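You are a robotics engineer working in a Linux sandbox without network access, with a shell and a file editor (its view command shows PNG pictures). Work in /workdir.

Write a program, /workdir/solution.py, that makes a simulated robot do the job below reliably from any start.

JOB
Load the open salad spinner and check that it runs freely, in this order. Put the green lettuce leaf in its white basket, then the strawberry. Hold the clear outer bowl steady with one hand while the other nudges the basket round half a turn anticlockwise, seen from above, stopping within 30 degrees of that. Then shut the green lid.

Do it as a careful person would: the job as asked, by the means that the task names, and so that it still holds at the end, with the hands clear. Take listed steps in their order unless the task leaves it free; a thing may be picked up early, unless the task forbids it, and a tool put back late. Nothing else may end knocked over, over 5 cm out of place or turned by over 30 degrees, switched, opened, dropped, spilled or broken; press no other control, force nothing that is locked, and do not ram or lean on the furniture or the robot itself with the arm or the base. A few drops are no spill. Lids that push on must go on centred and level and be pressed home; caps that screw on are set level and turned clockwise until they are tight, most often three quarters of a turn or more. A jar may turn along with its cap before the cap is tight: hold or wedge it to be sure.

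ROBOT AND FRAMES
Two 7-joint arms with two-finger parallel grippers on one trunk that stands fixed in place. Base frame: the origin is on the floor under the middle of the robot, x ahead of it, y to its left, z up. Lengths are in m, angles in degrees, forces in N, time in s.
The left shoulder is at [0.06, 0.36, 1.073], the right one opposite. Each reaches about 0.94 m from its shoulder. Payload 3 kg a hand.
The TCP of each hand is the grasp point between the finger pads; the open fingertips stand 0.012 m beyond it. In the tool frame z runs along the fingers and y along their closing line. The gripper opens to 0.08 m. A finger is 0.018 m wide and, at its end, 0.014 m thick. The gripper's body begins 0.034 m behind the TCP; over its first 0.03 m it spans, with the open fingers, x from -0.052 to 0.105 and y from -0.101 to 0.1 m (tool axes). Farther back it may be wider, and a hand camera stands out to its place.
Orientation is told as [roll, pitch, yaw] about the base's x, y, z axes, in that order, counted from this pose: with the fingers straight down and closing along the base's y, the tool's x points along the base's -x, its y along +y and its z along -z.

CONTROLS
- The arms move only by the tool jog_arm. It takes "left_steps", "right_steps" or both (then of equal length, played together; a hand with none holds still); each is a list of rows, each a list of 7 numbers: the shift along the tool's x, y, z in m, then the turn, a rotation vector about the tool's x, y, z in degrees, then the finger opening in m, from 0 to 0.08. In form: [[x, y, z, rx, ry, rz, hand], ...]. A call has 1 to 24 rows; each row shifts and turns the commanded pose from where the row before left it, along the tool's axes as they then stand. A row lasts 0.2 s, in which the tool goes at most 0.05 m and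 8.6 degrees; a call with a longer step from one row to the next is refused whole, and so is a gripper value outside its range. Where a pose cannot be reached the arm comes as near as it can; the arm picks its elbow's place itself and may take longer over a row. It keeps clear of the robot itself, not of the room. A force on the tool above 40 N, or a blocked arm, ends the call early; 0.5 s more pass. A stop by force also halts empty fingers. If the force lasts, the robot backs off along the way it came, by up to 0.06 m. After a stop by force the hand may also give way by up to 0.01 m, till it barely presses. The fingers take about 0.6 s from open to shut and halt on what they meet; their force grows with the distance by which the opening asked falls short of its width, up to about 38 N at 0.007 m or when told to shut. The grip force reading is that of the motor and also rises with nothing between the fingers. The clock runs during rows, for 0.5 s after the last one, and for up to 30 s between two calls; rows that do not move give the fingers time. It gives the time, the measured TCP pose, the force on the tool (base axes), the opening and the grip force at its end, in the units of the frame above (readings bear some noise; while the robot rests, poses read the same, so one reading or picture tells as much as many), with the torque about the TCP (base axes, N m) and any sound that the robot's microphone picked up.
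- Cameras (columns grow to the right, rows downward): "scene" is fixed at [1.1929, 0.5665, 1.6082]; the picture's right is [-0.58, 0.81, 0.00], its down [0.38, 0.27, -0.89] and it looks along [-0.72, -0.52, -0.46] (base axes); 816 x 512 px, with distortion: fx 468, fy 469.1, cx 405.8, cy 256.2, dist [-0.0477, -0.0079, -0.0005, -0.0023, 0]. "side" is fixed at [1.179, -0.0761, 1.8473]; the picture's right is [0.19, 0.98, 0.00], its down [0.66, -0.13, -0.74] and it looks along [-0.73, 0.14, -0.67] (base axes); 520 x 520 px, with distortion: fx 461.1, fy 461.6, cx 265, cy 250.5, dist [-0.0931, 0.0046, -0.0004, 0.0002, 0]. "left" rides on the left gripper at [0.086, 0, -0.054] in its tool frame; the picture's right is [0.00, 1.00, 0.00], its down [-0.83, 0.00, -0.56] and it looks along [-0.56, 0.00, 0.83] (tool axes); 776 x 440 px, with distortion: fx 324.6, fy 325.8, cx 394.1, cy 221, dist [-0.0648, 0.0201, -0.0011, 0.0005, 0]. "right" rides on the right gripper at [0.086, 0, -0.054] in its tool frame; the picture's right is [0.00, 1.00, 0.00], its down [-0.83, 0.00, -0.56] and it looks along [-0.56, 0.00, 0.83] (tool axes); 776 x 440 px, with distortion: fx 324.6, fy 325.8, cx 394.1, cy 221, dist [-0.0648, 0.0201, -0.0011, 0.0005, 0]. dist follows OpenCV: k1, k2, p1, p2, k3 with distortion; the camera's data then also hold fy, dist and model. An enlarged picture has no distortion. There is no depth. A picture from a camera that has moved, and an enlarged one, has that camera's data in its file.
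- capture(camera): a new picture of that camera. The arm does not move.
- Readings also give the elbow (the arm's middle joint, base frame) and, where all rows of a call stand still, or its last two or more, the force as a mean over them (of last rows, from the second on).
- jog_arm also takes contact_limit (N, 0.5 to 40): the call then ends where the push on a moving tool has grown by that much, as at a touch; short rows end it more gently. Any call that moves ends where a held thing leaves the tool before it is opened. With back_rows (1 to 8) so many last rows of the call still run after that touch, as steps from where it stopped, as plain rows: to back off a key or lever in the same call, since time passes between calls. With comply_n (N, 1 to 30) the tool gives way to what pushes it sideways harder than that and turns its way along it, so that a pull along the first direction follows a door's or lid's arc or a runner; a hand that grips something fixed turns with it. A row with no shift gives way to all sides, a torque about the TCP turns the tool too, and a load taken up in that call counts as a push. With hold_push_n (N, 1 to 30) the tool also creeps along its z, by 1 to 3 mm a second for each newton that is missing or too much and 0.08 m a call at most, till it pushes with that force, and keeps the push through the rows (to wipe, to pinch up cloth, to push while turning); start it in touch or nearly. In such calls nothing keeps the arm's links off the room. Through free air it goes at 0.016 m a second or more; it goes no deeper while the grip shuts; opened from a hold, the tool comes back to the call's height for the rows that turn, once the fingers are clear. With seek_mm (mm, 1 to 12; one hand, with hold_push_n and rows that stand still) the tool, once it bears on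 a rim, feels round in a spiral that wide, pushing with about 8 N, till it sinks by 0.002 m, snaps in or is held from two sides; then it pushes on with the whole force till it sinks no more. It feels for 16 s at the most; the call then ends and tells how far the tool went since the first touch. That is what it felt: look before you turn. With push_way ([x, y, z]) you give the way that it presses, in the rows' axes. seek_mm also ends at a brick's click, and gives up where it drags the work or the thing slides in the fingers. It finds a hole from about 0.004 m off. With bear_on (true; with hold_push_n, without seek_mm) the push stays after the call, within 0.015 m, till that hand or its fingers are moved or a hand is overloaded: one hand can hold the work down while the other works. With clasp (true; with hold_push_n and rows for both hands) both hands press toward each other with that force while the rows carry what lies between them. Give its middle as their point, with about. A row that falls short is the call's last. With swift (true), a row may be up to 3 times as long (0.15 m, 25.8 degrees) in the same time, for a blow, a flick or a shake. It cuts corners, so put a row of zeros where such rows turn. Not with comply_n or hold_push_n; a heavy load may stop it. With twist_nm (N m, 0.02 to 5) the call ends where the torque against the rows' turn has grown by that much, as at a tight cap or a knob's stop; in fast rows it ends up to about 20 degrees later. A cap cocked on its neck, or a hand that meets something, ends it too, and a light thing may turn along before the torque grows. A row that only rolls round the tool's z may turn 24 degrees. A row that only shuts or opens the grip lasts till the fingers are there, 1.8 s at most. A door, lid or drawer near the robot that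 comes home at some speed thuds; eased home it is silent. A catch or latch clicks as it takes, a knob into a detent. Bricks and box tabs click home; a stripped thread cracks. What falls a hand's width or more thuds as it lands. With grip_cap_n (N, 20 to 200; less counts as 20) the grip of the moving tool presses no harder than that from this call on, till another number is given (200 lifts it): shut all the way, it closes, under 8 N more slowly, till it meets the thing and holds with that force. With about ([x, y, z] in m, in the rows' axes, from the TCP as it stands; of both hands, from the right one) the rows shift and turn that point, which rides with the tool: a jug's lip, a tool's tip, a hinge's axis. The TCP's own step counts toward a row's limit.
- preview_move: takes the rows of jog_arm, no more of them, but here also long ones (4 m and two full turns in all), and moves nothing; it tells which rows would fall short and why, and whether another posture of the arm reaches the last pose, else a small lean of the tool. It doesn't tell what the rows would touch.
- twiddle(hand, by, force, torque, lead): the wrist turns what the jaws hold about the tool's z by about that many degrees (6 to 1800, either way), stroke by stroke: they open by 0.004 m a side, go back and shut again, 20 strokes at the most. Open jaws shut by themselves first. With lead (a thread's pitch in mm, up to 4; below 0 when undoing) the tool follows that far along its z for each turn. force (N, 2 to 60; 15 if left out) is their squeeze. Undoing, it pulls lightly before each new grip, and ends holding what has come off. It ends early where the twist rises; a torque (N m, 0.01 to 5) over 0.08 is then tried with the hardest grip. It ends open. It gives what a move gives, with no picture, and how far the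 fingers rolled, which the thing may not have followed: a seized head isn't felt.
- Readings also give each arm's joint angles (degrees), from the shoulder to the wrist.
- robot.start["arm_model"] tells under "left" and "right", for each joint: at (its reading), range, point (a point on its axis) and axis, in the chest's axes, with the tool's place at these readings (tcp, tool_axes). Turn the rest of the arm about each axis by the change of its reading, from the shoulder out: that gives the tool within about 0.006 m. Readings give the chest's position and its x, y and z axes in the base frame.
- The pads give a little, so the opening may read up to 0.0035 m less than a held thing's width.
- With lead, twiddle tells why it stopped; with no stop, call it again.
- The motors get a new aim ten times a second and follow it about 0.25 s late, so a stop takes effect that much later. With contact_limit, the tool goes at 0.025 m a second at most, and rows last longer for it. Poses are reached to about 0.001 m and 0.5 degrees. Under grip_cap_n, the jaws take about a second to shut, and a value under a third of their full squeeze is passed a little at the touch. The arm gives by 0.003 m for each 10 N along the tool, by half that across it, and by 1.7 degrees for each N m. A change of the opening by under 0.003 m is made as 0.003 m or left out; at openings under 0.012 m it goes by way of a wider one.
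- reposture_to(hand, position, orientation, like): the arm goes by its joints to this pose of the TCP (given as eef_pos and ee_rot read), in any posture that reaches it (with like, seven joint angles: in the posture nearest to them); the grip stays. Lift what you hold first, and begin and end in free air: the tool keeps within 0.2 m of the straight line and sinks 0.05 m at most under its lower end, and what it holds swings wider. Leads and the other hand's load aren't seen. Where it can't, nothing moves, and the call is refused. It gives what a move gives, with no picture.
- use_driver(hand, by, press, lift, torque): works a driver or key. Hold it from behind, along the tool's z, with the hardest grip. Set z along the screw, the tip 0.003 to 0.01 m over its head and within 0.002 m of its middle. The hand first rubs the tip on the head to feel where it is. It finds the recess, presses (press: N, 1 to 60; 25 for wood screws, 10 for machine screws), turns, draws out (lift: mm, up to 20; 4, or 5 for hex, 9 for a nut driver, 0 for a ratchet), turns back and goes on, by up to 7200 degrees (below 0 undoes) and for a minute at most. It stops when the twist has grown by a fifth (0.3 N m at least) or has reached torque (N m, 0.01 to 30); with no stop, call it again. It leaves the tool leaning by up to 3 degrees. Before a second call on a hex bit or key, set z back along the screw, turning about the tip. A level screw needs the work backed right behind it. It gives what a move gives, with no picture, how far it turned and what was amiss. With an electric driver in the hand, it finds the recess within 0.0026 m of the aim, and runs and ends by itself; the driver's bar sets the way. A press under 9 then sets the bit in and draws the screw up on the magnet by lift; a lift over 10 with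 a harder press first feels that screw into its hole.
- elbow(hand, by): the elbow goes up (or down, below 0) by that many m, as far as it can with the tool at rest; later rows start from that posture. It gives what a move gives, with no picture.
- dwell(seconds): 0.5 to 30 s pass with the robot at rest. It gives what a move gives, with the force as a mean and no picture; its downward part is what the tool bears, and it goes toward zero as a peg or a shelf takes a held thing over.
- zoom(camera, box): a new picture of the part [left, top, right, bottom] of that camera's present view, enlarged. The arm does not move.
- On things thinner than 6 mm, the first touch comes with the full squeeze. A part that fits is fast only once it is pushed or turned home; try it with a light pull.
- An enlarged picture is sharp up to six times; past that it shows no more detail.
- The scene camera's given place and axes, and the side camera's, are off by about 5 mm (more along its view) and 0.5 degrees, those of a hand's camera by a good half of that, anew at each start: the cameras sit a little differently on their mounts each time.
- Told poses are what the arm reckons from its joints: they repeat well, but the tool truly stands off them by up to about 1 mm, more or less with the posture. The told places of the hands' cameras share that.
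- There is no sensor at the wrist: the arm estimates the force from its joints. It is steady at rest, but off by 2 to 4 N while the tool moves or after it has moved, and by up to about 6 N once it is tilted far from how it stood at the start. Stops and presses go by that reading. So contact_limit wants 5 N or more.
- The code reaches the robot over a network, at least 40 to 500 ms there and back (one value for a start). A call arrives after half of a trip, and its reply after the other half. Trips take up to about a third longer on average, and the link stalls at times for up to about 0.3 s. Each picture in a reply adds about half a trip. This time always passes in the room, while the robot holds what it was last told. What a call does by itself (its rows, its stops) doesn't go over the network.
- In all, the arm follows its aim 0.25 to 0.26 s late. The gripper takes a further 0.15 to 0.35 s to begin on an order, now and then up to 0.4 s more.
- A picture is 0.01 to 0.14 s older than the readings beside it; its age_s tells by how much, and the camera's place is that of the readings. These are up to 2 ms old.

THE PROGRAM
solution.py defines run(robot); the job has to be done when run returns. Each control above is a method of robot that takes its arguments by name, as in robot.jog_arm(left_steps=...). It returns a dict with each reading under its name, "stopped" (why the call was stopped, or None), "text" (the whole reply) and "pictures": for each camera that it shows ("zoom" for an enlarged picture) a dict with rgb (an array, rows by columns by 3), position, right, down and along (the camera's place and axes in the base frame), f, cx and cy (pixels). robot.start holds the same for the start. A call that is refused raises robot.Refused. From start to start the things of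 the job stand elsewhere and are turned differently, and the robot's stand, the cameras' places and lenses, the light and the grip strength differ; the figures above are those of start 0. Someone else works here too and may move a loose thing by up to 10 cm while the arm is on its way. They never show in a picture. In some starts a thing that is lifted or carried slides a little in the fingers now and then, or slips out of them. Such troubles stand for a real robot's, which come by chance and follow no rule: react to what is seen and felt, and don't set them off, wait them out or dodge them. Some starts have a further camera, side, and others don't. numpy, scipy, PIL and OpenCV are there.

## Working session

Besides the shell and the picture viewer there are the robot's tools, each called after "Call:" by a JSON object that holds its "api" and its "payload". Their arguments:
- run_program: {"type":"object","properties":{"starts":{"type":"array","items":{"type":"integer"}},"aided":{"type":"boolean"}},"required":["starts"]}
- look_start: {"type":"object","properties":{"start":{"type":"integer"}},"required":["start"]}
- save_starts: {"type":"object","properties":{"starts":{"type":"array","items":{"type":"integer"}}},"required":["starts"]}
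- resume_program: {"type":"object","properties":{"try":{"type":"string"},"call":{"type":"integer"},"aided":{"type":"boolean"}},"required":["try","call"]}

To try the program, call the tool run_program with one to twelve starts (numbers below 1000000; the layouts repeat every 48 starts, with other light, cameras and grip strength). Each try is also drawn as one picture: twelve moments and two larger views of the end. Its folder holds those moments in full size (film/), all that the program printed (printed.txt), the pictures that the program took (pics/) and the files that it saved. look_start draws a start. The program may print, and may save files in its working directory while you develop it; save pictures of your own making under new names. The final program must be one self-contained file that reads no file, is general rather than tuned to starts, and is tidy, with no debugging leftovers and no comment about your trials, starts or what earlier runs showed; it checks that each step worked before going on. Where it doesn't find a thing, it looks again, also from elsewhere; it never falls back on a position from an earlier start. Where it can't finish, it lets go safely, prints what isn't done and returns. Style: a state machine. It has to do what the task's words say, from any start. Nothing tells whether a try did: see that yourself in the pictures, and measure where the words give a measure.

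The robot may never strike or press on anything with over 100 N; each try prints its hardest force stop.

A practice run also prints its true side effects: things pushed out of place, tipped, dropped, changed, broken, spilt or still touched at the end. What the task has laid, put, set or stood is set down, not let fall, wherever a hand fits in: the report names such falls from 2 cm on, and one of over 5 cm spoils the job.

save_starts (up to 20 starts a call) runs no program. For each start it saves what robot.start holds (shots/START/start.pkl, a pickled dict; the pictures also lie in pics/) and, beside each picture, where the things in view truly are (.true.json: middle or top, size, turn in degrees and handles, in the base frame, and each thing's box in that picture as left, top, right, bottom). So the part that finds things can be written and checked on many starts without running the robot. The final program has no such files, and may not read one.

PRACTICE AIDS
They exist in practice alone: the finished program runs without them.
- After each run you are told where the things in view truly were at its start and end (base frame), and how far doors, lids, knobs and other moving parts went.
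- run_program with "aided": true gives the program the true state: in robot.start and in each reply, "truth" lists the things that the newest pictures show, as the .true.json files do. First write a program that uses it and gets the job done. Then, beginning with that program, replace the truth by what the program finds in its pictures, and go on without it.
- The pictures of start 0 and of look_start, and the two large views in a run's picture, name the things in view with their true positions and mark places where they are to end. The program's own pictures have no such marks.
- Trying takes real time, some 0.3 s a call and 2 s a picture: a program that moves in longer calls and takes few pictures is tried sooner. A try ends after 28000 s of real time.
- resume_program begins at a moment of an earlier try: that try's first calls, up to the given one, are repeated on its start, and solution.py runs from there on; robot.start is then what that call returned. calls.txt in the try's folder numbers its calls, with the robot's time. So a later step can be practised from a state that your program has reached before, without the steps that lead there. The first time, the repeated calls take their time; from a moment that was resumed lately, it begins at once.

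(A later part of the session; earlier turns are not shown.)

```bash
cd /workdir && ls runs/102_start1162/pics | grep png | head -30 | tr '\n' ' '; echo; ls runs/102_start1191/pics | grep png | tr '\n' ' '; echo; sed -n 1,150p runs/102_start1191/calls.txt | awk '{printf "%s:%s:%s ", $1,$2,$4}'; echo; ls runs/102_start1191; grep -n -i "trial\|start [0-9]\|debug\|truth\|open(\|pickle\|imwrite\|\.save" solution.py; python -m pyflakes solution.py 2>&1 | head
```

```text
000_left.png 000_right.png 000_scene.png 000_side.png 008_right.png 011_right.png 040_right.png 042_scene.png 043_side.png 044_left.png 045_right.png 049_right.png 052_right.png 091_right.png 092_scene.png 093_side.png 094_left.png 095_right.png 099_right.png 101_right.png 128_right.png 131_right.png 137_right.png 147_left.png 150_left.png 152_left.png 195_left.png 201_left.png 206_left.png 250_left.png 
000_left.png 000_right.png 000_scene.png 000_side.png 012_right.png 014_right.png 103_right.png 105_right.png 108_scene.png 109_side.png 110_left.png 111_right.png 115_right.png 121_right.png 131_left.png 133_left.png 135_left.png 177_left.png 184_left.png 193_right.png 234_right.png 244_left.png 259_scene.png 260_side.png 261_left.png 262_right.png 264_left.png 
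1:9.2:reposture_to 2:11.2:reposture_to 3:12.4:jog_arm 4:14.4:reposture_to 5:16.0:reposture_to 6:17.6:reposture_to 7:19.1:reposture_to 8:21.1:reposture_to 9:21.2:capture 10:25.2:jog_arm 11:25.3:capture 12:28.2:jog_arm 13:30.0:jog_arm 14:31.3:jog_arm 15:32.5:jog_arm 16:34.1:jog_arm 17:35.4:jog_arm 18:36.6:jog_arm 19:38.2:jog_arm 20:39.5:jog_arm 21:40.7:jog_arm 22:42.1:jog_arm 23:43.3:jog_arm 24:44.6:jog_arm 25:46.0:jog_arm 26:47.4:jog_arm 27:48.6:jog_arm 28:50.2:jog_arm 29:51.5:jog_arm 30:52.7:jog_arm 31:54.1:jog_arm 32:55.3:jog_arm 33:56.6:jog_arm 34:58.0:jog_arm 35:59.2:jog_arm 36:60.5:jog_arm 37:61.9:jog_arm 38:63.1:jog_arm 39:64.4:jog_arm 40:66.0:jog_arm 41:67.2:jog_arm 42:68.5:jog_arm 43:69.9:jog_arm 44:71.1:jog_arm 45:72.4:jog_arm 46:74.0:jog_arm 47:75.2:jog_arm 48:76.5:jog_arm 49:78.1:jog_arm 50:79.3:jog_arm 51:80.6:jog_arm 52:82.0:jog_arm 53:83.2:jog_arm 54:84.5:jog_arm 55:86.1:jog_arm 56:87.3:jog_arm 57:88.5:jog_arm 58:90.0:jog_arm 59:91.2:jog_arm 60:92.4:jog_arm 61:93.9:jog_arm 62:95.1:jog_arm 63:96.3:jog_arm 64:97.5:dwell 65:98.6:dwell 66:99.7:dwell 67:100.8:dwell 68:102.3:jog_arm 69:103.5:jog_arm 70:105.0:jog_arm 71:106.1:dwell 72:107.2:dwell 73:108.3:dwell 74:109.5:dwell 75:112.1:jog_arm 76:115.3:reposture_to 77:117.2:reposture_to 78:119.1:reposture_to 79:120.8:reposture_to 80:122.3:reposture_to 81:123.6:reposture_to 82:123.7:capture 83:125.4:reposture_to 84:125.5:capture 85:127.5:jog_arm 86:128.6:jog_arm 87:128.7:capture 88:128.9:capture 89:129.1:capture 90:129.3:capture 91:134.9:reposture_to 92:136.2:reposture_to 93:136.3:capture 94:142.9:jog_arm 95:144.5:jog_arm 96:147.9:jog_arm 97:149.9:reposture_to 98:150.0:capture 99:154.4:reposture_to 100:156.1:reposture_to 101:157.8:reposture_to 102:159.5:reposture_to 103:161.3:jog_arm 104:163.1:reposture_to 105:164.9:reposture_to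 106:165.1:capture 107:167.1:reposture_to 108:167.2:capture 109:171.1:jog_arm 110:171.2:capture 111:173.4:jog_arm 112:176.0:jog_arm 113:177.2:jog_arm 114:178.8:jog_arm 115:180.1:jog_arm 116:181.3:jog_arm 117:182.9:jog_arm 118:184.2:jog_arm 119:185.4:jog_arm 120:187.0:jog_arm 121:188.2:jog_arm 122:189.5:jog_arm 123:190.9:jog_arm 124:192.2:jog_arm 125:193.4:jog_arm 126:195.0:jog_arm 127:196.2:jog_arm 128:197.5:jog_arm 129:198.9:jog_arm 130:200.1:jog_arm 131:201.4:jog_arm 132:202.5:dwell 133:203.6:dwell 134:204.7:dwell 135:205.9:dwell 136:207.3:jog_arm 137:208.5:jog_arm 138:209.8:jog_arm 139:210.9:dwell 140:212.0:dwell 141:213.1:dwell 142:214.2:dwell 143:216.9:jog_arm 144:218.4:reposture_to 145:219.9:reposture_to 146:221.4:reposture_to 147:221.5:capture 148:226.9:jog_arm 149:228.6:jog_arm 150:231.2:jog_arm 
calls.txt
film
film.png
pics
printed.txt
solution.py
python3.13: No module named pyflakes
```

View /workdir/runs/102_start1191/film.png

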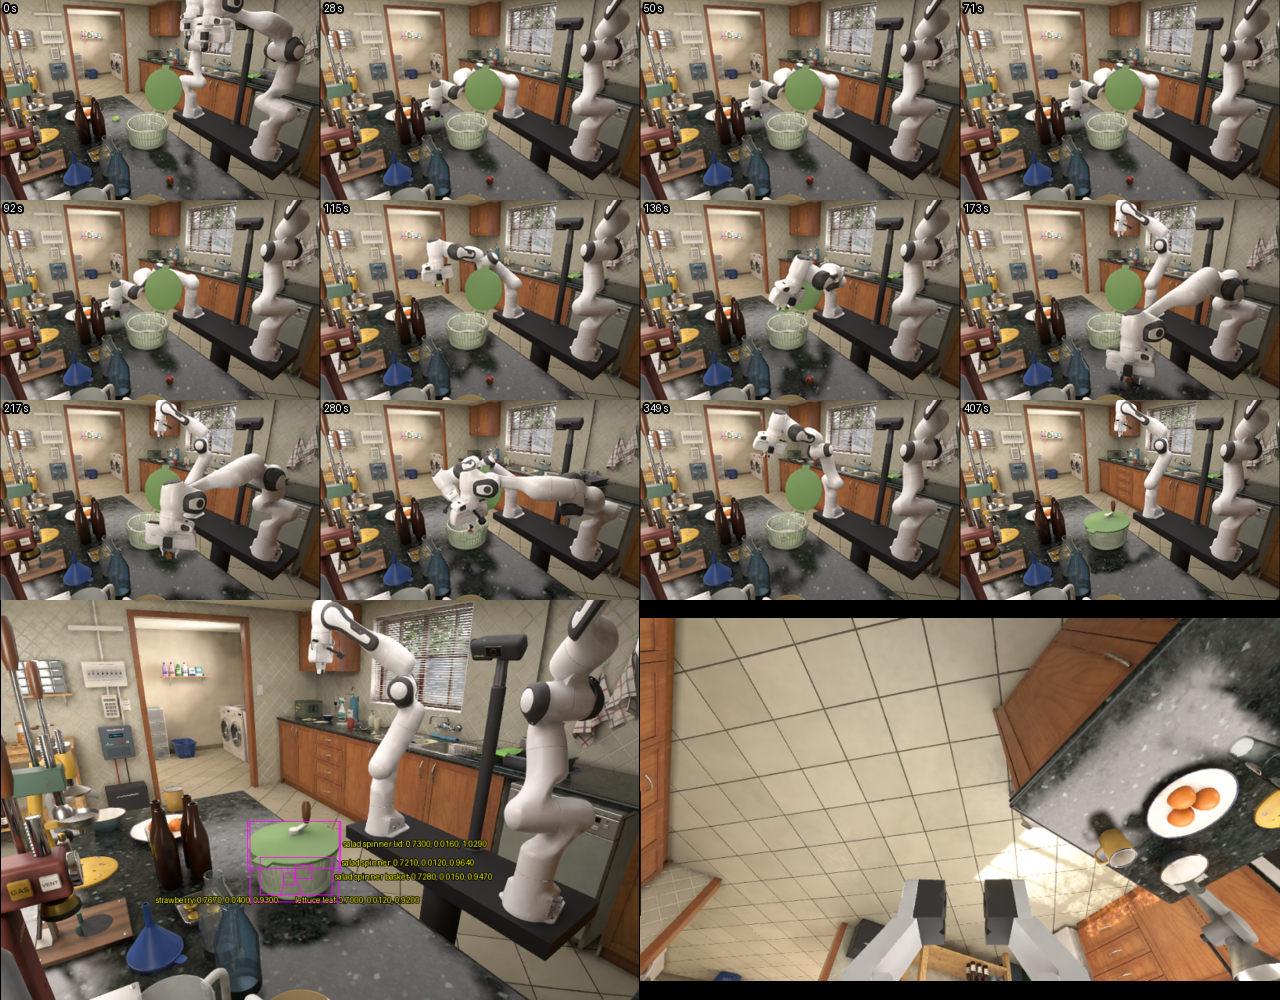

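View /workdir/runs/102_start1162/film.png

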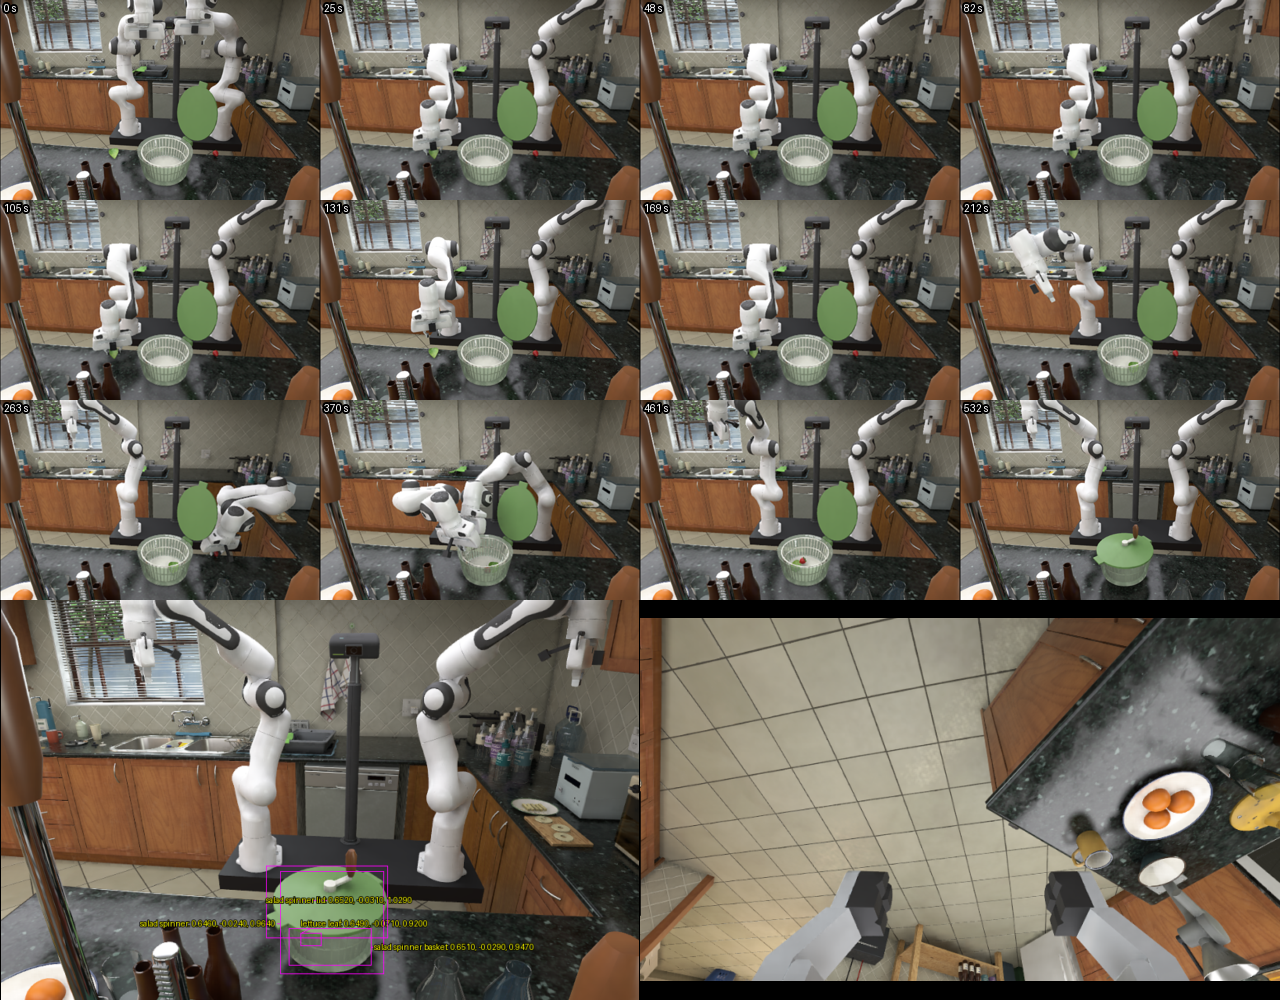

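Call:
{"api": "run_program", "payload": {"starts": [1154,1157,1160,1163,1166,1169,1170,1173,1176,1178,1179,1181]}}

```text
start 1154: the program ran to its end; ended at 385 s after 181 calls; force stops 0; side effects: none; picture: runs/103_start1154/film.png
truly, at the start (base frame, m): lettuce leaf middle [0.543, -0.353, 0.904], turned -79.0 degrees; salad spinner basket top [0.653, 0.162, 0.916], turned 116.0 degrees; strawberry middle [0.583, 0.387, 0.914], turned 49.0 degrees; salad spinner middle [0.646, 0.159, 0.964], turned 116.0 degrees; salad spinner basket middle [0.653, 0.162, 0.947], turned to 0.0 degrees (shut 0.0, open 360.0); salad spinner lid middle [0.498, 0.086, 1.158], turned to 105.0 degrees (shut 0.0, open 105.0); salad spinner crank middle [0.466, 0.07, 1.103], turned to 0.0 degrees (shut 0.0, open 360.0)
truly, at the end (base frame, m): lettuce leaf middle [0.662, 0.196, 0.92], turned -81.0 degrees; strawberry middle [0.689, 0.15, 0.93], turned -21.0 degrees; salad spinner middle [0.652, 0.158, 0.964], turned 117.0 degrees; salad spinner basket middle [0.658, 0.162, 0.947], turned to 180.5 degrees (shut 0.0, open 360.0); salad spinner lid middle [0.66, 0.163, 1.029], turned to -0.0 degrees (shut 0.0, open 105.0)
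truly, parts that move: salad spinner basket turns from 0 (shut) to 360 (open) degrees: 0 at the start, -0.1 to 0 on the way, -0.1 at the end; salad spinner lid turns from 0 (shut) to 105 (open) degrees: 105 at the start, -0 to 105 on the way, -0 at the end; salad spinner crank turns from 0 (shut) to 360 (open) degrees: 0 at the start, 0 to 0.3 on the way, 0.3 at the end; cutlery top drawer slides from 0 (shut) to 380 (open) mm: 0 at the start, 0 to 0 on the way, 0 at the end; cutlery second drawer slides from 0 (shut) to 380 (open) mm: 0 at the start, 0 to 0 on the way, 0 at the end; salad spinner basket turns from 0 (shut) to 360 (open) degrees: 0.2 at the start, 0.2 to 0.2 on the way, 0.2 at the end; salad spinner basket turns from 0 (shut) to 360 (open) degrees: 0.1 at the start, 0.1 to 0.1 on the way, 0.1 at the end; salad spinner basket turns from 0 (shut) to 360 (open) degrees: 0.1 at the start, -0 to 180.4 on the way, 180.4 at the end
The job is done.

start 1157: the program ran to its end; ended at 296 s after 161 calls; force stops 0; side effects: none; picture: runs/103_start1157/film.png
truly, at the start (base frame, m): lettuce leaf middle [0.535, -0.169, 0.904], turned -31.0 degrees; salad spinner basket top [0.633, 0.054, 0.916], turned -106.0 degrees; strawberry middle [0.805, 0.34, 0.914], turned 140.0 degrees; salad spinner middle [0.64, 0.052, 0.964], turned -106.0 degrees; salad spinner basket middle [0.633, 0.054, 0.947], turned to 0.0 degrees (shut 0.0, open 360.0); salad spinner lid middle [0.799, 0.006, 1.158], turned to 105.0 degrees (shut 0.0, open 105.0)
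truly, at the end (base frame, m): lettuce leaf middle [0.63, 0.097, 0.92], turned -100.0 degrees; salad spinner basket top [0.628, 0.054, 0.916], turned 72.0 degrees; salad spinner middle [0.635, 0.052, 0.964], turned -105.0 degrees; salad spinner basket middle [0.628, 0.054, 0.947], turned to 177.1 degrees (shut 0.0, open 360.0); salad spinner lid middle [0.626, 0.054, 1.029], turned to -0.0 degrees (shut 0.0, open 105.0)
truly, parts that move: salad spinner basket turns from 0 (shut) to 360 (open) degrees: 0 at the start, 0 to 0 on the way, 0 at the end; salad spinner lid turns from 0 (shut) to 105 (open) degrees: 105 at the start, -0 to 105 on the way, -0 at the end; salad spinner crank turns from 0 (shut) to 360 (open) degrees: 0 at the start, 0 to 0.3 on the way, 0.2 at the end; basin cupboard left door turns from 0 (shut) to 102 (open) degrees: 0 at the start, 0 to 0 on the way, 0 at the end; cutlery top drawer slides from 0 (shut) to 380 (open) mm: 0 at the start, 0 to 0 on the way, 0 at the end; cutlery second drawer slides from 0 (shut) to 380 (open) mm: 0 at the start, 0 to 0 on the way, 0 at the end; salad spinner basket turns from 0 (shut) to 360 (open) degrees: -0 at the start, -0.3 to 177.2 on the way, 177.2 at the end; salad spinner basket turns from 0 (shut) to 360 (open) degrees: 118 at the start, 118 to 177.2 on the way, 177.1 at the end
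The job is done.

start 1160: the program ran to its end; ended at 348 s after 173 calls; force stops 0; side effects: none; picture: runs/103_start1160/film.png
truly, at the start (base frame, m): lettuce leaf middle [0.557, -0.333, 0.904], turned 147.0 degrees; salad spinner basket top [0.669, 0.039, 0.916], turned 169.0 degrees; strawberry middle [0.622, 0.523, 0.914], turned 170.0 degrees; salad spinner middle [0.668, 0.032, 0.964], turned 169.0 degrees; salad spinner basket middle [0.669, 0.039, 0.947], turned to -0.0 degrees (shut 0.0, open 360.0); salad spinner lid middle [0.637, -0.131, 1.158], turned to 105.0 degrees (shut 0.0, open 105.0)
truly, at the end (base frame, m): lettuce leaf middle [0.634, 0.057, 0.92], turned -32.0 degrees; strawberry middle [0.693, 0.028, 0.93], turned -7.0 degrees; salad spinner middle [0.669, 0.034, 0.964], turned 169.0 degrees; salad spinner basket middle [0.67, 0.042, 0.947], turned to 179.5 degrees (shut 0.0, open 360.0); salad spinner lid middle [0.67, 0.043, 1.029], turned to -0.0 degrees (shut 0.0, open 105.0)
truly, parts that move: salad spinner basket turns from 0 (shut) to 360 (open) degrees: -0 at the start, -0.4 to 180 on the way, 179.7 at the end; salad spinner lid turns from 0 (shut) to 105 (open) degrees: 105 at the start, -0 to 105 on the way, -0 at the end; salad spinner crank turns from 0 (shut) to 360 (open) degrees: -0 at the start, -0 to -0 on the way, -0 at the end; food dehydrator heat dial turns from 0 (shut) to 180 (open) degrees: 0 at the start, 0 to 0 on the way, 0 at the end; food dehydrator door turns from 0 (shut) to 110 (open) degrees: 0 at the start, 0 to 0 on the way, 0 at the end; cutlery top drawer slides from 0 (shut) to 380 (open) mm: 0 at the start, 0 to 0 on the way, 0 at the end; salad spinner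 basket turns from 0 (shut) to 360 (open) degrees: 179.5 at the start, 179.5 to 179.5 on the way, 179.5 at the end; salad spinner basket turns from 0 (shut) to 360 (open) degrees: 179.5 at the start, 179.5 to 179.5 on the way, 179.5 at the end
pick: the lettuce leaf has been moved
The job is done.

start 1163: the program ran to its end; ended at 334 s after 183 calls; force stops 0; side effects: none; picture: runs/103_start1163/film.png
truly, at the start (base frame, m): lettuce leaf middle [0.678, -0.366, 0.904], turned 23.0 degrees; salad spinner basket top [0.632, -0.023, 0.916], turned 91.0 degrees; strawberry middle [0.554, 0.161, 0.914], turned 70.0 degrees; salad spinner middle [0.624, -0.023, 0.964], turned 91.0 degrees; salad spinner basket middle [0.632, -0.023, 0.947], turned to 0.0 degrees (shut 0.0, open 360.0); salad spinner lid middle [0.459, -0.026, 1.158], turned to 105.0 degrees (shut 0.0, open 105.0); salad spinner crank middle [0.423, -0.027, 1.103], turned to 0.0 degrees (shut 0.0, open 360.0)
truly, at the end (base frame, m): lettuce leaf middle [0.668, 0.0, 0.92], turned -153.0 degrees; salad spinner basket top [0.636, -0.025, 0.916], turned -90.0 degrees; salad spinner middle [0.628, -0.025, 0.964], turned 90.0 degrees; salad spinner basket middle [0.636, -0.025, 0.947], turned to 179.9 degrees (shut 0.0, open 360.0); salad spinner lid middle [0.638, -0.025, 1.029], turned to -0.0 degrees (shut 0.0, open 105.0)
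truly, parts that move: salad spinner basket turns from 0 (shut) to 360 (open) degrees: 0 at the start, 0 to 0.1 on the way, 0.1 at the end; salad spinner lid turns from 0 (shut) to 105 (open) degrees: 105 at the start, -0 to 105 on the way, -0 at the end; salad spinner crank turns from 0 (shut) to 360 (open) degrees: 0 at the start, -0.1 to 0 on the way, -0 at the end; cutlery top drawer slides from 0 (shut) to 380 (open) mm: 0 at the start, 0 to 0 on the way, 0 at the end; salad spinner basket turns from 0 (shut) to 360 (open) degrees: 0.1 at the start, -0.5 to 180 on the way, 180 at the end; salad spinner basket turns from 0 (shut) to 360 (open) degrees: 179.9 at the start, 179.9 to 179.9 on the way, 179.9 at the end; salad spinner basket turns from 0 (shut) to 360 (open) degrees: 180 at the start, 179.9 to 180 on the way, 179.9 at the end; salad spinner basket turns from 0 (shut) to 360 (open) degrees: 179.9 at the start, 179.9 to 179.9 on the way, 179.9 at the end
The job is done.

start 1166: the program ran to its end; ended at 351 s after 157 calls; force stops 0; side effects: none; picture: runs/103_start1166/film.png
truly, at the start (base frame, m): lettuce leaf middle [0.552, -0.157, 0.904], turned 94.0 degrees; salad spinner basket top [0.614, 0.11, 0.916], turned 94.0 degrees; strawberry middle [0.731, 0.312, 0.914], turned 108.0 degrees; salad spinner middle [0.607, 0.109, 0.964], turned 94.0 degrees; salad spinner basket middle [0.614, 0.11, 0.947], turned to -0.0 degrees (shut 0.0, open 360.0); salad spinner lid middle [0.442, 0.097, 1.158], turned to 105.0 degrees (shut 0.0, open 105.0); salad spinner crank middle [0.406, 0.094, 1.103], turned to -0.0 degrees (shut 0.0, open 360.0)
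truly, at the end (base frame, m): lettuce leaf middle [0.658, 0.13, 0.92], turned 34.0 degrees; strawberry middle [0.635, 0.082, 0.93], turned -62.0 degrees; salad spinner middle [0.612, 0.109, 0.964], turned 93.0 degrees; salad spinner basket middle [0.62, 0.109, 0.947], turned to 181.9 degrees (shut 0.0, open 360.0); salad spinner lid middle [0.622, 0.109, 1.029], turned to -0.0 degrees (shut 0.0, open 105.0)
truly, parts that move: salad spinner basket turns from 0 (shut) to 360 (open) degrees: -0 at the start, -0 to 0.1 on the way, 0.1 at the end; salad spinner lid turns from 0 (shut) to 105 (open) degrees: 105 at the start, 0 to 105 on the way, -0 at the end; salad spinner crank turns from 0 (shut) to 360 (open) degrees: -0 at the start, -0.3 to -0 on the way, -0.3 at the end; basin cupboard left door turns from 0 (shut) to 102 (open) degrees: 0 at the start, 0 to 0 on the way, 0 at the end; cutlery top drawer slides from 0 (shut) to 380 (open) mm: 0 at the start, 0 to 0 on the way, 0 at the end; salad spinner basket turns from 0 (shut) to 360 (open) degrees: 0.2 at the start, 0.2 to 0.2 on the way, 0.2 at the end; salad spinner basket turns from 0 (shut) to 360 (open) degrees: 0.2 at the start, -0.2 to 181.7 on the way, 181.6 at the end; salad spinner basket turns from 0 (shut) to 360 (open) degrees: 0.2 at the start, 0.2 to 181.6 on the way, 181.6 at the end
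The job is done.

start 1169: the program ran to its end; ended at 346 s after 185 calls; force stops 0; side effects: none; picture: runs/103_start1169/film.png
truly, at the start (base frame, m): lettuce leaf middle [0.565, -0.283, 0.904], turned 68.0 degrees; salad spinner basket top [0.725, 0.033, 0.916], turned -18.0 degrees; strawberry middle [0.938, 0.303, 0.914], turned 102.0 degrees; salad spinner middle [0.727, 0.04, 0.964], turned -18.0 degrees; salad spinner basket middle [0.725, 0.033, 0.947], turned to 0.0 degrees (shut 0.0, open 360.0); salad spinner lid middle [0.778, 0.198, 1.158], turned to 105.0 degrees (shut 0.0, open 105.0)
truly, at the end (base frame, m): salad spinner middle [0.726, 0.041, 0.964], turned -18.0 degrees; salad spinner lid middle [0.723, 0.032, 1.029], turned to -0.0 degrees (shut 0.0, open 105.0)
truly, parts that move: salad spinner basket turns from 0 (shut) to 360 (open) degrees: 0 at the start, -0.6 to 0 on the way, -0.4 at the end; salad spinner lid turns from 0 (shut) to 105 (open) degrees: 105 at the start, -0 to 105 on the way, -0 at the end; salad spinner crank turns from 0 (shut) to 360 (open) degrees: -0 at the start, -0.2 to -0 on the way, -0.2 at the end; cutlery top drawer slides from 0 (shut) to 380 (open) mm: 0 at the start, 0 to 0 on the way, 0 at the end; soda maker locking bolt slides from 0 (shut) to 22 (open) mm: 0 at the start, 0 to 0 on the way, 0 at the end; butter churn crank turns from 0 (shut) to 360 (open) degrees: 0 at the start, 0 to 0 on the way, 0 at the end; soda maker ram slides from -2 (shut) to 51 (open) mm: 0 at the start, 0 to 0 on the way, 0 at the end; butter churn paddle turns from 0 (shut) to 360 (open) degrees: 0 at the start, 0 to 0 on the way, 0 at the end
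pick: the lettuce leaf has been moved
The job is done.

start 1170: the program ran to its end; ended at 380 s after 219 calls; force stops 0; side effects: none; picture: runs/103_start1170/film.png
truly, at the start (base frame, m): lettuce leaf middle [0.71, 0.287, 0.904], turned -121.0 degrees; salad spinner basket top [0.452, 0.463, 0.916], turned 19.0 degrees; strawberry middle [0.325, 0.733, 0.914], turned -48.0 degrees; salad spinner middle [0.449, 0.47, 0.964], turned 19.0 degrees; salad spinner basket middle [0.452, 0.463, 0.947], turned to -0.0 degrees (shut 0.0, open 360.0); salad spinner lid middle [0.395, 0.626, 1.158], turned to 105.0 degrees (shut 0.0, open 105.0); salad spinner crank middle [0.383, 0.66, 1.103], turned to -0.0 degrees (shut 0.0, open 360.0)
truly, at the end (base frame, m): lettuce leaf middle [0.473, 0.489, 0.92], turned 43.0 degrees; salad spinner basket top [0.453, 0.461, 0.916], turned -162.0 degrees; salad spinner middle [0.45, 0.468, 0.964], turned 19.0 degrees; salad spinner basket middle [0.453, 0.461, 0.947], turned to 179.7 degrees (shut 0.0, open 360.0); salad spinner lid middle [0.453, 0.459, 1.029], turned to -0.0 degrees (shut 0.0, open 105.0)
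truly, parts that move: salad spinner basket turns from 0 (shut) to 360 (open) degrees: -0 at the start, -0 to -0 on the way, -0 at the end; salad spinner lid turns from 0 (shut) to 105 (open) degrees: 105 at the start, -0 to 105 on the way, -0 at the end; salad spinner crank turns from 0 (shut) to 360 (open) degrees: -0 at the start, -0 to 0.3 on the way, 0.3 at the end; salad spinner basket turns from 0 (shut) to 360 (open) degrees: 0.1 at the start, 0.1 to 179.3 on the way, 179.3 at the end; soda maker ram slides from -2 (shut) to 51 (open) mm: 0 at the start, 0 to 0 on the way, 0 at the end; soda maker locking bolt slides from 0 (shut) to 22 (open) mm: 0 at the start, 0 to 0 on the way, 0 at the end; salad spinner basket turns from 0 (shut) to 360 (open) degrees: 179.8 at the start, 179.7 to 179.8 on the way, 179.7 at the end; salad spinner basket turns from 0 (shut) to 360 (open) degrees: 179.7 at the start, 179.7 to 179.7 on the way, 179.7 at the end
pick: the lettuce leaf has slipped out
The job is done.

start 1173: the program ran to its end; ended at 485 s after 258 calls; force stops 0; side effects: none; picture: runs/103_start1173/film.png
truly, at the start (base frame, m): lettuce leaf middle [0.733, -0.27, 0.904], turned -46.0 degrees; salad spinner basket top [0.655, 0.193, 0.916], turned 9.0 degrees; strawberry middle [0.741, 0.407, 0.914], turned 150.0 degrees; salad spinner middle [0.654, 0.2, 0.964], turned 9.0 degrees; salad spinner basket middle [0.655, 0.193, 0.947], turned to -0.0 degrees (shut 0.0, open 360.0); salad spinner lid middle [0.628, 0.364, 1.158], turned to 105.0 degrees (shut 0.0, open 105.0)
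truly, at the end (base frame, m): lettuce leaf middle [0.621, 0.205, 0.92], turned -9.0 degrees; strawberry middle [0.659, 0.173, 0.929], turned -167.0 degrees; salad spinner middle [0.654, 0.2, 0.964], turned 9.0 degrees; salad spinner basket middle [0.655, 0.193, 0.947], turned to 182.5 degrees (shut 0.0, open 360.0); salad spinner lid middle [0.656, 0.191, 1.029], turned to -0.0 degrees (shut 0.0, open 105.0)
truly, parts that move: salad spinner basket turns from 0 (shut) to 360 (open) degrees: -0 at the start, -0 to 182.5 on the way, 182.5 at the end; salad spinner lid turns from 0 (shut) to 105 (open) degrees: 105 at the start, -0 to 105 on the way, -0 at the end; salad spinner crank turns from 0 (shut) to 360 (open) degrees: -0 at the start, -0 to -0 on the way, -0 at the end; cutlery top drawer slides from 0 (shut) to 380 (open) mm: 0 at the start, 0 to 0 on the way, 0 at the end; cutlery second drawer slides from 0 (shut) to 380 (open) mm: 0 at the start, 0 to 0 on the way, 0 at the end; food dehydrator heat dial turns from 0 (shut) to 180 (open) degrees: 0 at the start, 0 to 0 on the way, 0 at the end; salad spinner basket turns from 0 (shut) to 360 (open) degrees: 91.4 at the start, 91.4 to 182.8 on the way, 182.5 at the end; salad spinner basket turns from 0 (shut) to 360 (open) degrees: 182.5 at the start, 182.5 to 182.5 on the way, 182.5 at the end
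pick: the strawberry seems out of reach
pick: the strawberry seems out of reach
pick: the strawberry seems out of reach
pick: the strawberry seems out of reach
pick: the strawberry seems out of reach
pick: the plan does not settle
pick: the strawberry has been moved
The job is done.

start 1176: the program ran to its end; ended at 442 s after 222 calls; force stops 0; side effects: none; picture: runs/103_start1176/film.png
truly, at the start (base frame, m): lettuce leaf middle [0.826, -0.133, 0.904], turned 168.0 degrees; salad spinner basket top [0.617, 0.048, 0.916], turned -177.0 degrees; strawberry middle [0.536, 0.407, 0.914], turned -174.0 degrees; salad spinner middle [0.617, 0.041, 0.964], turned -177.0 degrees; salad spinner basket middle [0.617, 0.048, 0.947], turned to -0.0 degrees (shut 0.0, open 360.0); salad spinner lid middle [0.627, -0.125, 1.158], turned to 105.0 degrees (shut 0.0, open 105.0)
truly, at the end (base frame, m): lettuce leaf middle [0.58, 0.053, 0.92], turned -161.0 degrees; strawberry middle [0.638, 0.02, 0.93], turned -44.0 degrees; salad spinner middle [0.617, 0.041, 0.964], turned -177.0 degrees; salad spinner basket middle [0.616, 0.049, 0.947], turned to 180.5 degrees (shut 0.0, open 360.0); salad spinner lid middle [0.616, 0.051, 1.029], turned to -0.0 degrees (shut 0.0, open 105.0)
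truly, parts that move: salad spinner basket turns from 0 (shut) to 360 (open) degrees: -0 at the start, -0 to 180.6 on the way, 180.6 at the end; salad spinner lid turns from 0 (shut) to 105 (open) degrees: 105 at the start, -0 to 105 on the way, -0 at the end; salad spinner crank turns from 0 (shut) to 360 (open) degrees: -0 at the start, -0.1 to -0 on the way, -0.1 at the end; bottle capper ram slides from -2 (shut) to 54 (open) mm: -0 at the start, -0 to -0 on the way, -0 at the end; cutlery top drawer slides from 0 (shut) to 380 (open) mm: 0 at the start, 0 to 0 on the way, 0 at the end; salad spinner basket turns from 0 (shut) to 360 (open) degrees: 180.6 at the start, 180.6 to 180.6 on the way, 180.6 at the end; salad spinner basket turns from 0 (shut) to 360 (open) degrees: 180.6 at the start, 180.6 to 180.6 on the way, 180.6 at the end; salad spinner basket turns from 0 (shut) to 360 (open) degrees: 180.5 at the start, 180.5 to 180.5 on the way, 180.5 at the end
pick: the strawberry has been moved
The job is done.

start 1178: the program ran to its end; ended at 337 s after 171 calls; force stops 0; side effects: none; picture: runs/103_start1178/film.png
truly, at the start (base frame, m): lettuce leaf middle [0.6, -0.117, 0.904], turned 135.0 degrees; salad spinner basket top [0.613, 0.085, 0.916], turned 8.0 degrees; strawberry middle [0.71, 0.579, 0.914], turned -105.0 degrees; salad spinner middle [0.612, 0.092, 0.964], turned 8.0 degrees; salad spinner basket middle [0.613, 0.085, 0.947], turned to 0.0 degrees (shut 0.0, open 360.0); salad spinner lid middle [0.589, 0.256, 1.158], turned to 105.0 degrees (shut 0.0, open 105.0)
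truly, at the end (base frame, m): lettuce leaf middle [0.625, 0.091, 0.92], turned -114.0 degrees; salad spinner basket top [0.613, 0.082, 0.916], turned -175.0 degrees; strawberry middle [0.645, 0.019, 0.928], turned -102.0 degrees; salad spinner middle [0.612, 0.09, 0.964], turned 7.0 degrees; salad spinner basket middle [0.613, 0.082, 0.947], turned to 177.4 degrees (shut 0.0, open 360.0); salad spinner lid middle [0.613, 0.08, 1.029], turned to -0.0 degrees (shut 0.0, open 105.0)
truly, parts that move: salad spinner basket turns from 0 (shut) to 360 (open) degrees: 0 at the start, -0.2 to 0 on the way, -0.2 at the end; salad spinner lid turns from 0 (shut) to 105 (open) degrees: 105 at the start, -0 to 105 on the way, -0 at the end; salad spinner crank turns from 0 (shut) to 360 (open) degrees: 0 at the start, -0.1 to 0 on the way, 0 at the end; cutlery top drawer slides from 0 (shut) to 380 (open) mm: 0 at the start, 0 to 0 on the way, 0 at the end; salad spinner basket turns from 0 (shut) to 360 (open) degrees: -0.2 at the start, -0.7 to 178.3 on the way, 178.2 at the end; salad spinner basket turns from 0 (shut) to 360 (open) degrees: 177.7 at the start, 177.7 to 177.7 on the way, 177.7 at the end; salad spinner basket turns from 0 (shut) to 360 (open) degrees: 178.1 at the start, 178.1 to 178.1 on the way, 178.1 at the end; salad spinner basket turns from 0 (shut) to 360 (open) degrees: 177.9 at the start, 177.8 to 177.9 on the way, 177.8 at the end
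The job is done.

start 1179: the program ran to its end; ended at 319 s after 167 calls; force stops 0; side effects: none; picture: runs/103_start1179/film.png
truly, at the start (base frame, m): lettuce leaf middle [0.679, -0.363, 0.904], turned 71.0 degrees; salad spinner basket top [0.624, 0.117, 0.916], turned -130.0 degrees; strawberry middle [0.525, 0.399, 0.914], turned -95.0 degrees; salad spinner middle [0.63, 0.112, 0.964], turned -130.0 degrees; salad spinner basket middle [0.624, 0.117, 0.947], turned to -0.0 degrees (shut 0.0, open 360.0); salad spinner lid middle [0.755, 0.005, 1.158], turned to 105.0 degrees (shut 0.0, open 105.0)
truly, at the end (base frame, m): lettuce leaf middle [0.602, 0.083, 0.92], turned -117.0 degrees; salad spinner basket top [0.621, 0.121, 0.916], turned 50.0 degrees; strawberry middle [0.64, 0.178, 0.929], turned 129.0 degrees; salad spinner middle [0.626, 0.116, 0.964], turned -130.0 degrees; salad spinner basket middle [0.621, 0.121, 0.947], turned to 180.5 degrees (shut 0.0, open 360.0); salad spinner lid middle [0.619, 0.122, 1.029], turned to -0.0 degrees (shut 0.0, open 105.0)
truly, parts that move: salad spinner basket turns from 0 (shut) to 360 (open) degrees: -0 at the start, -0.1 to 30.1 on the way, 30.1 at the end; salad spinner lid turns from 0 (shut) to 105 (open) degrees: 105 at the start, -0 to 105 on the way, -0 at the end; salad spinner crank turns from 0 (shut) to 360 (open) degrees: -0 at the start, -0.1 to -0 on the way, -0 at the end; cutlery top drawer slides from 0 (shut) to 380 (open) mm: 0 at the start, 0 to 0 on the way, 0 at the end; cutlery second drawer slides from 0 (shut) to 380 (open) mm: 0 at the start, 0 to 0 on the way, 0 at the end; salad spinner basket turns from 0 (shut) to 360 (open)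 degrees: 0.1 at the start, 0.1 to 180.4 on the way, 180.4 at the end; bottle capper ram slides from -2 (shut) to 54 (open) mm: -0 at the start, -0 to -0 on the way, -0 at the end; salad spinner basket turns from 0 (shut) to 360 (open) degrees: 180.5 at the start, 180.5 to 180.5 on the way, 180.5 at the end
pick: the lettuce leaf is not where it was
The job is done.

start 1181: the program ran to its end; ended at 542 s after 258 calls; force stops 0; side effects: carafe was pushed out of place; picture: runs/103_start1181/film.png
truly, at the start (base frame, m): lettuce leaf middle [0.699, -0.224, 0.904], turned -137.0 degrees; salad spinner basket top [0.615, 0.159, 0.916], turned 8.0 degrees; strawberry middle [0.773, 0.357, 0.914], turned -93.0 degrees; salad spinner middle [0.614, 0.167, 0.964], turned 8.0 degrees; salad spinner basket middle [0.615, 0.159, 0.947], turned to -0.0 degrees (shut 0.0, open 360.0); salad spinner lid middle [0.592, 0.331, 1.158], turned to 105.0 degrees (shut 0.0, open 105.0); salad spinner crank middle [0.587, 0.366, 1.103], turned to -0.0 degrees (shut 0.0, open 360.0)
truly, at the end (base frame, m): lettuce leaf middle [0.608, 0.119, 0.92], turned 67.0 degrees; salad spinner basket top [0.614, 0.157, 0.916], turned -174.0 degrees; salad spinner middle [0.613, 0.165, 0.964], turned 5.0 degrees; salad spinner basket middle [0.614, 0.157, 0.947], turned to 180.1 degrees (shut 0.0, open 360.0); salad spinner lid middle [0.614, 0.155, 1.029], turned to -0.0 degrees (shut 0.0, open 105.0)
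truly, parts that move: salad spinner basket turns from 0 (shut) to 360 (open) degrees: -0 at the start, -0 to 180.3 on the way, 180.3 at the end; salad spinner lid turns from 0 (shut) to 105 (open) degrees: 105 at the start, -0 to 105 on the way, -0 at the end; salad spinner crank turns from 0 (shut) to 360 (open) degrees: -0 at the start, -0 to 0.4 on the way, 0.4 at the end; cutlery top drawer slides from 0 (shut) to 380 (open) mm: 0 at the start, 0 to 0 on the way, 0 at the end; food dehydrator heat dial turns from 0 (shut) to 180 (open) degrees: 0 at the start, 0 to 0 on the way, 0 at the end; salad spinner basket turns from 0 (shut) to 360 (open) degrees: -0 at the start, -0 to -0 on the way, -0 at the end; soda maker ram slides from -2 (shut) to 51 (open) mm: 0 at the start, 0 to 0 on the way, 0 at the end; soda maker locking bolt slides from 0 (shut) to 22 (open) mm: 0 at the start, 0 to 0 on the way, 0 at the end
pick: the lettuce leaf has been moved
pick: stopped in row 2 (left hand): the arm was blocked (hand on something outside); the commanded pose is now the measured one
pick: the strawberry seems out of reach
pick: the strawberry seems out of reach
pick: the strawberry seems out of reach
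pick: the strawberry seems out of reach
pick: the left hand has no room for it
pick: the left arm took another posture
The job is done.
```

```bash
cd /workdir && cmp solution.py tmp/final_101.py && echo same; python tmp/sheet.py 103; ls runs/103_start1181/pics | grep png | tr '\n' ' '; echo; cat runs/103_start1181/calls.txt | awk '{printf "%s:%s:%s ", $1,$2,$4}' | cut -c1-4200
```

```text
same
000_left.png 000_right.png 000_scene.png 000_side.png 008_right.png 010_right.png 014_scene.png 015_side.png 016_left.png 017_right.png 021_right.png 024_right.png 059_right.png 066_right.png 078_left.png 080_left.png 083_left.png 085_left.png 090_scene.png 091_side.png 092_left.png 093_right.png 097_left.png 099_left.png 102_left.png 104_left.png 107_left.png 109_left.png 112_left.png 114_left.png 120_left.png 121_scene.png 122_side.png 123_left.png 124_right.png 127_left.png 130_left.png 135_scene.png 136_side.png 137_left.png 138_right.png 142_left.png 147_left.png 150_left.png 158_left.png 164_left.png 166_left.png 210_left.png 211_left.png 217_left.png 228_right.png 269_right.png 277_left.png 289_scene.png 290_side.png 291_left.png 292_right.png 295_left.png 
1:6.3:reposture_to 2:8.1:reposture_to 3:9.4:jog_arm 4:11.1:reposture_to 5:12.7:reposture_to 6:12.9:capture 7:16.6:jog_arm 8:16.9:capture 9:18.4:jog_arm 10:20.3:jog_arm 11:20.6:capture 12:21.0:capture 13:21.4:capture 14:21.8:capture 15:27.7:jog_arm 16:29.0:reposture_to 17:29.3:capture 18:33.2:jog_arm 19:33.5:capture 20:35.8:jog_arm 21:38.1:jog_arm 22:39.5:jog_arm 23:40.9:jog_arm 24:42.4:jog_arm 25:43.8:jog_arm 26:45.1:jog_arm 27:46.9:jog_arm 28:48.2:jog_arm 29:49.6:jog_arm 30:51.1:jog_arm 31:52.5:jog_arm 32:53.8:jog_arm 33:55.1:dwell 34:56.3:dwell 35:57.5:dwell 36:58.8:dwell 37:60.5:jog_arm 38:61.9:jog_arm 39:63.2:jog_arm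 40:64.5:dwell 41:65.7:dwell 42:67.0:dwell 43:68.3:dwell 44:71.0:jog_arm 45:72.8:reposture_to 46:74.3:reposture_to 47:74.5:capture 48:81.8:jog_arm 49:83.5:jog_arm 50:86.9:jog_arm 51:88.8:reposture_to 52:89.1:capture 53:96.1:reposture_to 54:97.8:reposture_to 55:99.9:reposture_to 56:102.1:jog_arm 57:105.2:reposture_to 58:106.9:reposture_to 59:108.8:reposture_to 60:110.7:reposture_to 61:110.9:capture 62:112.8:reposture_to 63:113.0:capture 64:114.6:reposture_to 65:114.9:capture 66:118.3:jog_arm 67:118.5:capture 68:120.3:jog_arm 69:122.1:jog_arm 70:124.0:jog_arm 71:124.3:capture 72:124.7:capture 73:125.0:capture 74:125.4:capture 75:137.5:reposture_to 76:139.9:reposture_to 77:140.2:capture 78:144.3:reposture_to 79:144.6:capture 80:154.2:reposture_to 81:154.4:capture 82:157.5:reposture_to 83:157.8:capture 84:167.4:reposture_to 85:167.6:capture 86:170.6:reposture_to 87:170.9:capture 88:180.6:reposture_to 89:180.8:capture 90:183.9:reposture_to 91:184.2:capture 92:193.9:jog_arm 93:197.9:reposture_to 94:201.0:reposture_to 95:203.2:reposture_to 96:203.4:capture 97:209.9:capture 98:210.3:capture 99:210.7:capture 100:211.1:capture 101:215.9:reposture_to 102:218.0:reposture_to 103:218.2:capture 104:221.9:reposture_to 105:222.1:capture 106:229.1:jog_arm 107:232.3:reposture_to 108:234.6:reposture_to 109:234.8:capture 110:235.2:capture 111:235.6:capture 112:236.0:capture 113:240.4:reposture_to 114:242.7:reposture_to 115:244.3:reposture_to 116:244.5:capture 117:249.4:reposture_to 118:251.3:reposture_to 119:253.2:reposture_to 120:253.4:capture 121:254.9:reposture_to 122:257.3:reposture_to 123:257.5:capture 124:264.3:reposture_to 125:265.6:jog_arm 126:267.8:reposture_to 127:269.5:reposture_to 128:271.6:reposture_to 129:273.3:reposture_to 130:273.5:capture 131:279.8:reposture_to 132:282.1:reposture_to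 133:284.3:reposture_to 134:285.9:reposture_to 135:286.1:capture 136:289.0:jog_arm 137:289.3:capture 138:291.8:jog_arm 139:294.0:jog_arm 140:295.4:jog_arm 141:297.1:jog_arm 142:298.5:jog_arm 143:299.8:jog_arm 144:301.6:jog_arm 145:302.9:jog_arm 146:304.3:jog_arm 147:305.8:jog_arm 148:307.2:jog_arm 149:308.5:jog_arm 150:310.3:jog_arm 151:311.6:jog_arm 152:313.0:jog_arm 153:314.5:jog_arm 154:315.9:jog_arm 155:317.2:jog_arm 156:318.8:jog_arm 157:320.1:jog_arm 158:321.5:jog_arm 159:323.2:jog_arm 160:324.6:jog_arm 161:326.0:jog_arm 162:327.2:dwell 163:328.4:dwell 164:329.7:dwell 165:330.9:dwell 166:332.7:jog_arm 167:334.0:jog_arm 168:335.4:jog_arm 169:336.6:dwell 170:337.9:dwell 171:339.1:dwell 172:340.4:dwell 173:342.5:jog_arm 174:344.9:reposture_to 175:347.4:reposture_to 176:350.1:reposture_to 177:350.3:capture 178:350.7:capture 179:357.2:jog_arm 180:358.7:jog_arm 181:361.5:jog_arm 182:362.7:reposture_to 183:365.3:reposture_to 184:365.5:capture 185:374.1:reposture_to 186:376.0:reposture_to 187:378.1:reposture_to 188:380.0:reposture_to 189:381.9:reposture_to 190:384.2:jog_arm 191:387.2:reposture_to 192:389.6:reposture_to 193:392.6:reposture_to 194:392.8:capture 195:397.5:jog_arm 196:399.6:jog_arm 197:402.2:jog_arm 198:404.5:reposture_to 199:406.6:reposture_to 200:408.5:reposture_to 201:410.2:reposture_to 202:413.0:jog_arm 203:416.0:jog_arm 204:417.0:jog_arm 205:419.9:jog_arm 206:423.0:jog_arm 207:424.1:jog_arm 208:426.9:jog_arm 209:429.9:jog_arm 210:431.1:jog_arm 211:433.9:jog_arm 212:436.9:jog_arm 213:438.1:jog_arm 214:440.8:jog_arm 215:443.9:jog_arm 216:445.0:jog_arm 217:447.8:jog_arm 218:450.8:jog_arm 219:452.0:jog_arm 220:454.7:jog_arm 221:457.8:jog_arm 222:458.9:jog_arm 223:461.7:jog_arm 224:463.6:reposture_to 225:465.5:reposture_t
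```

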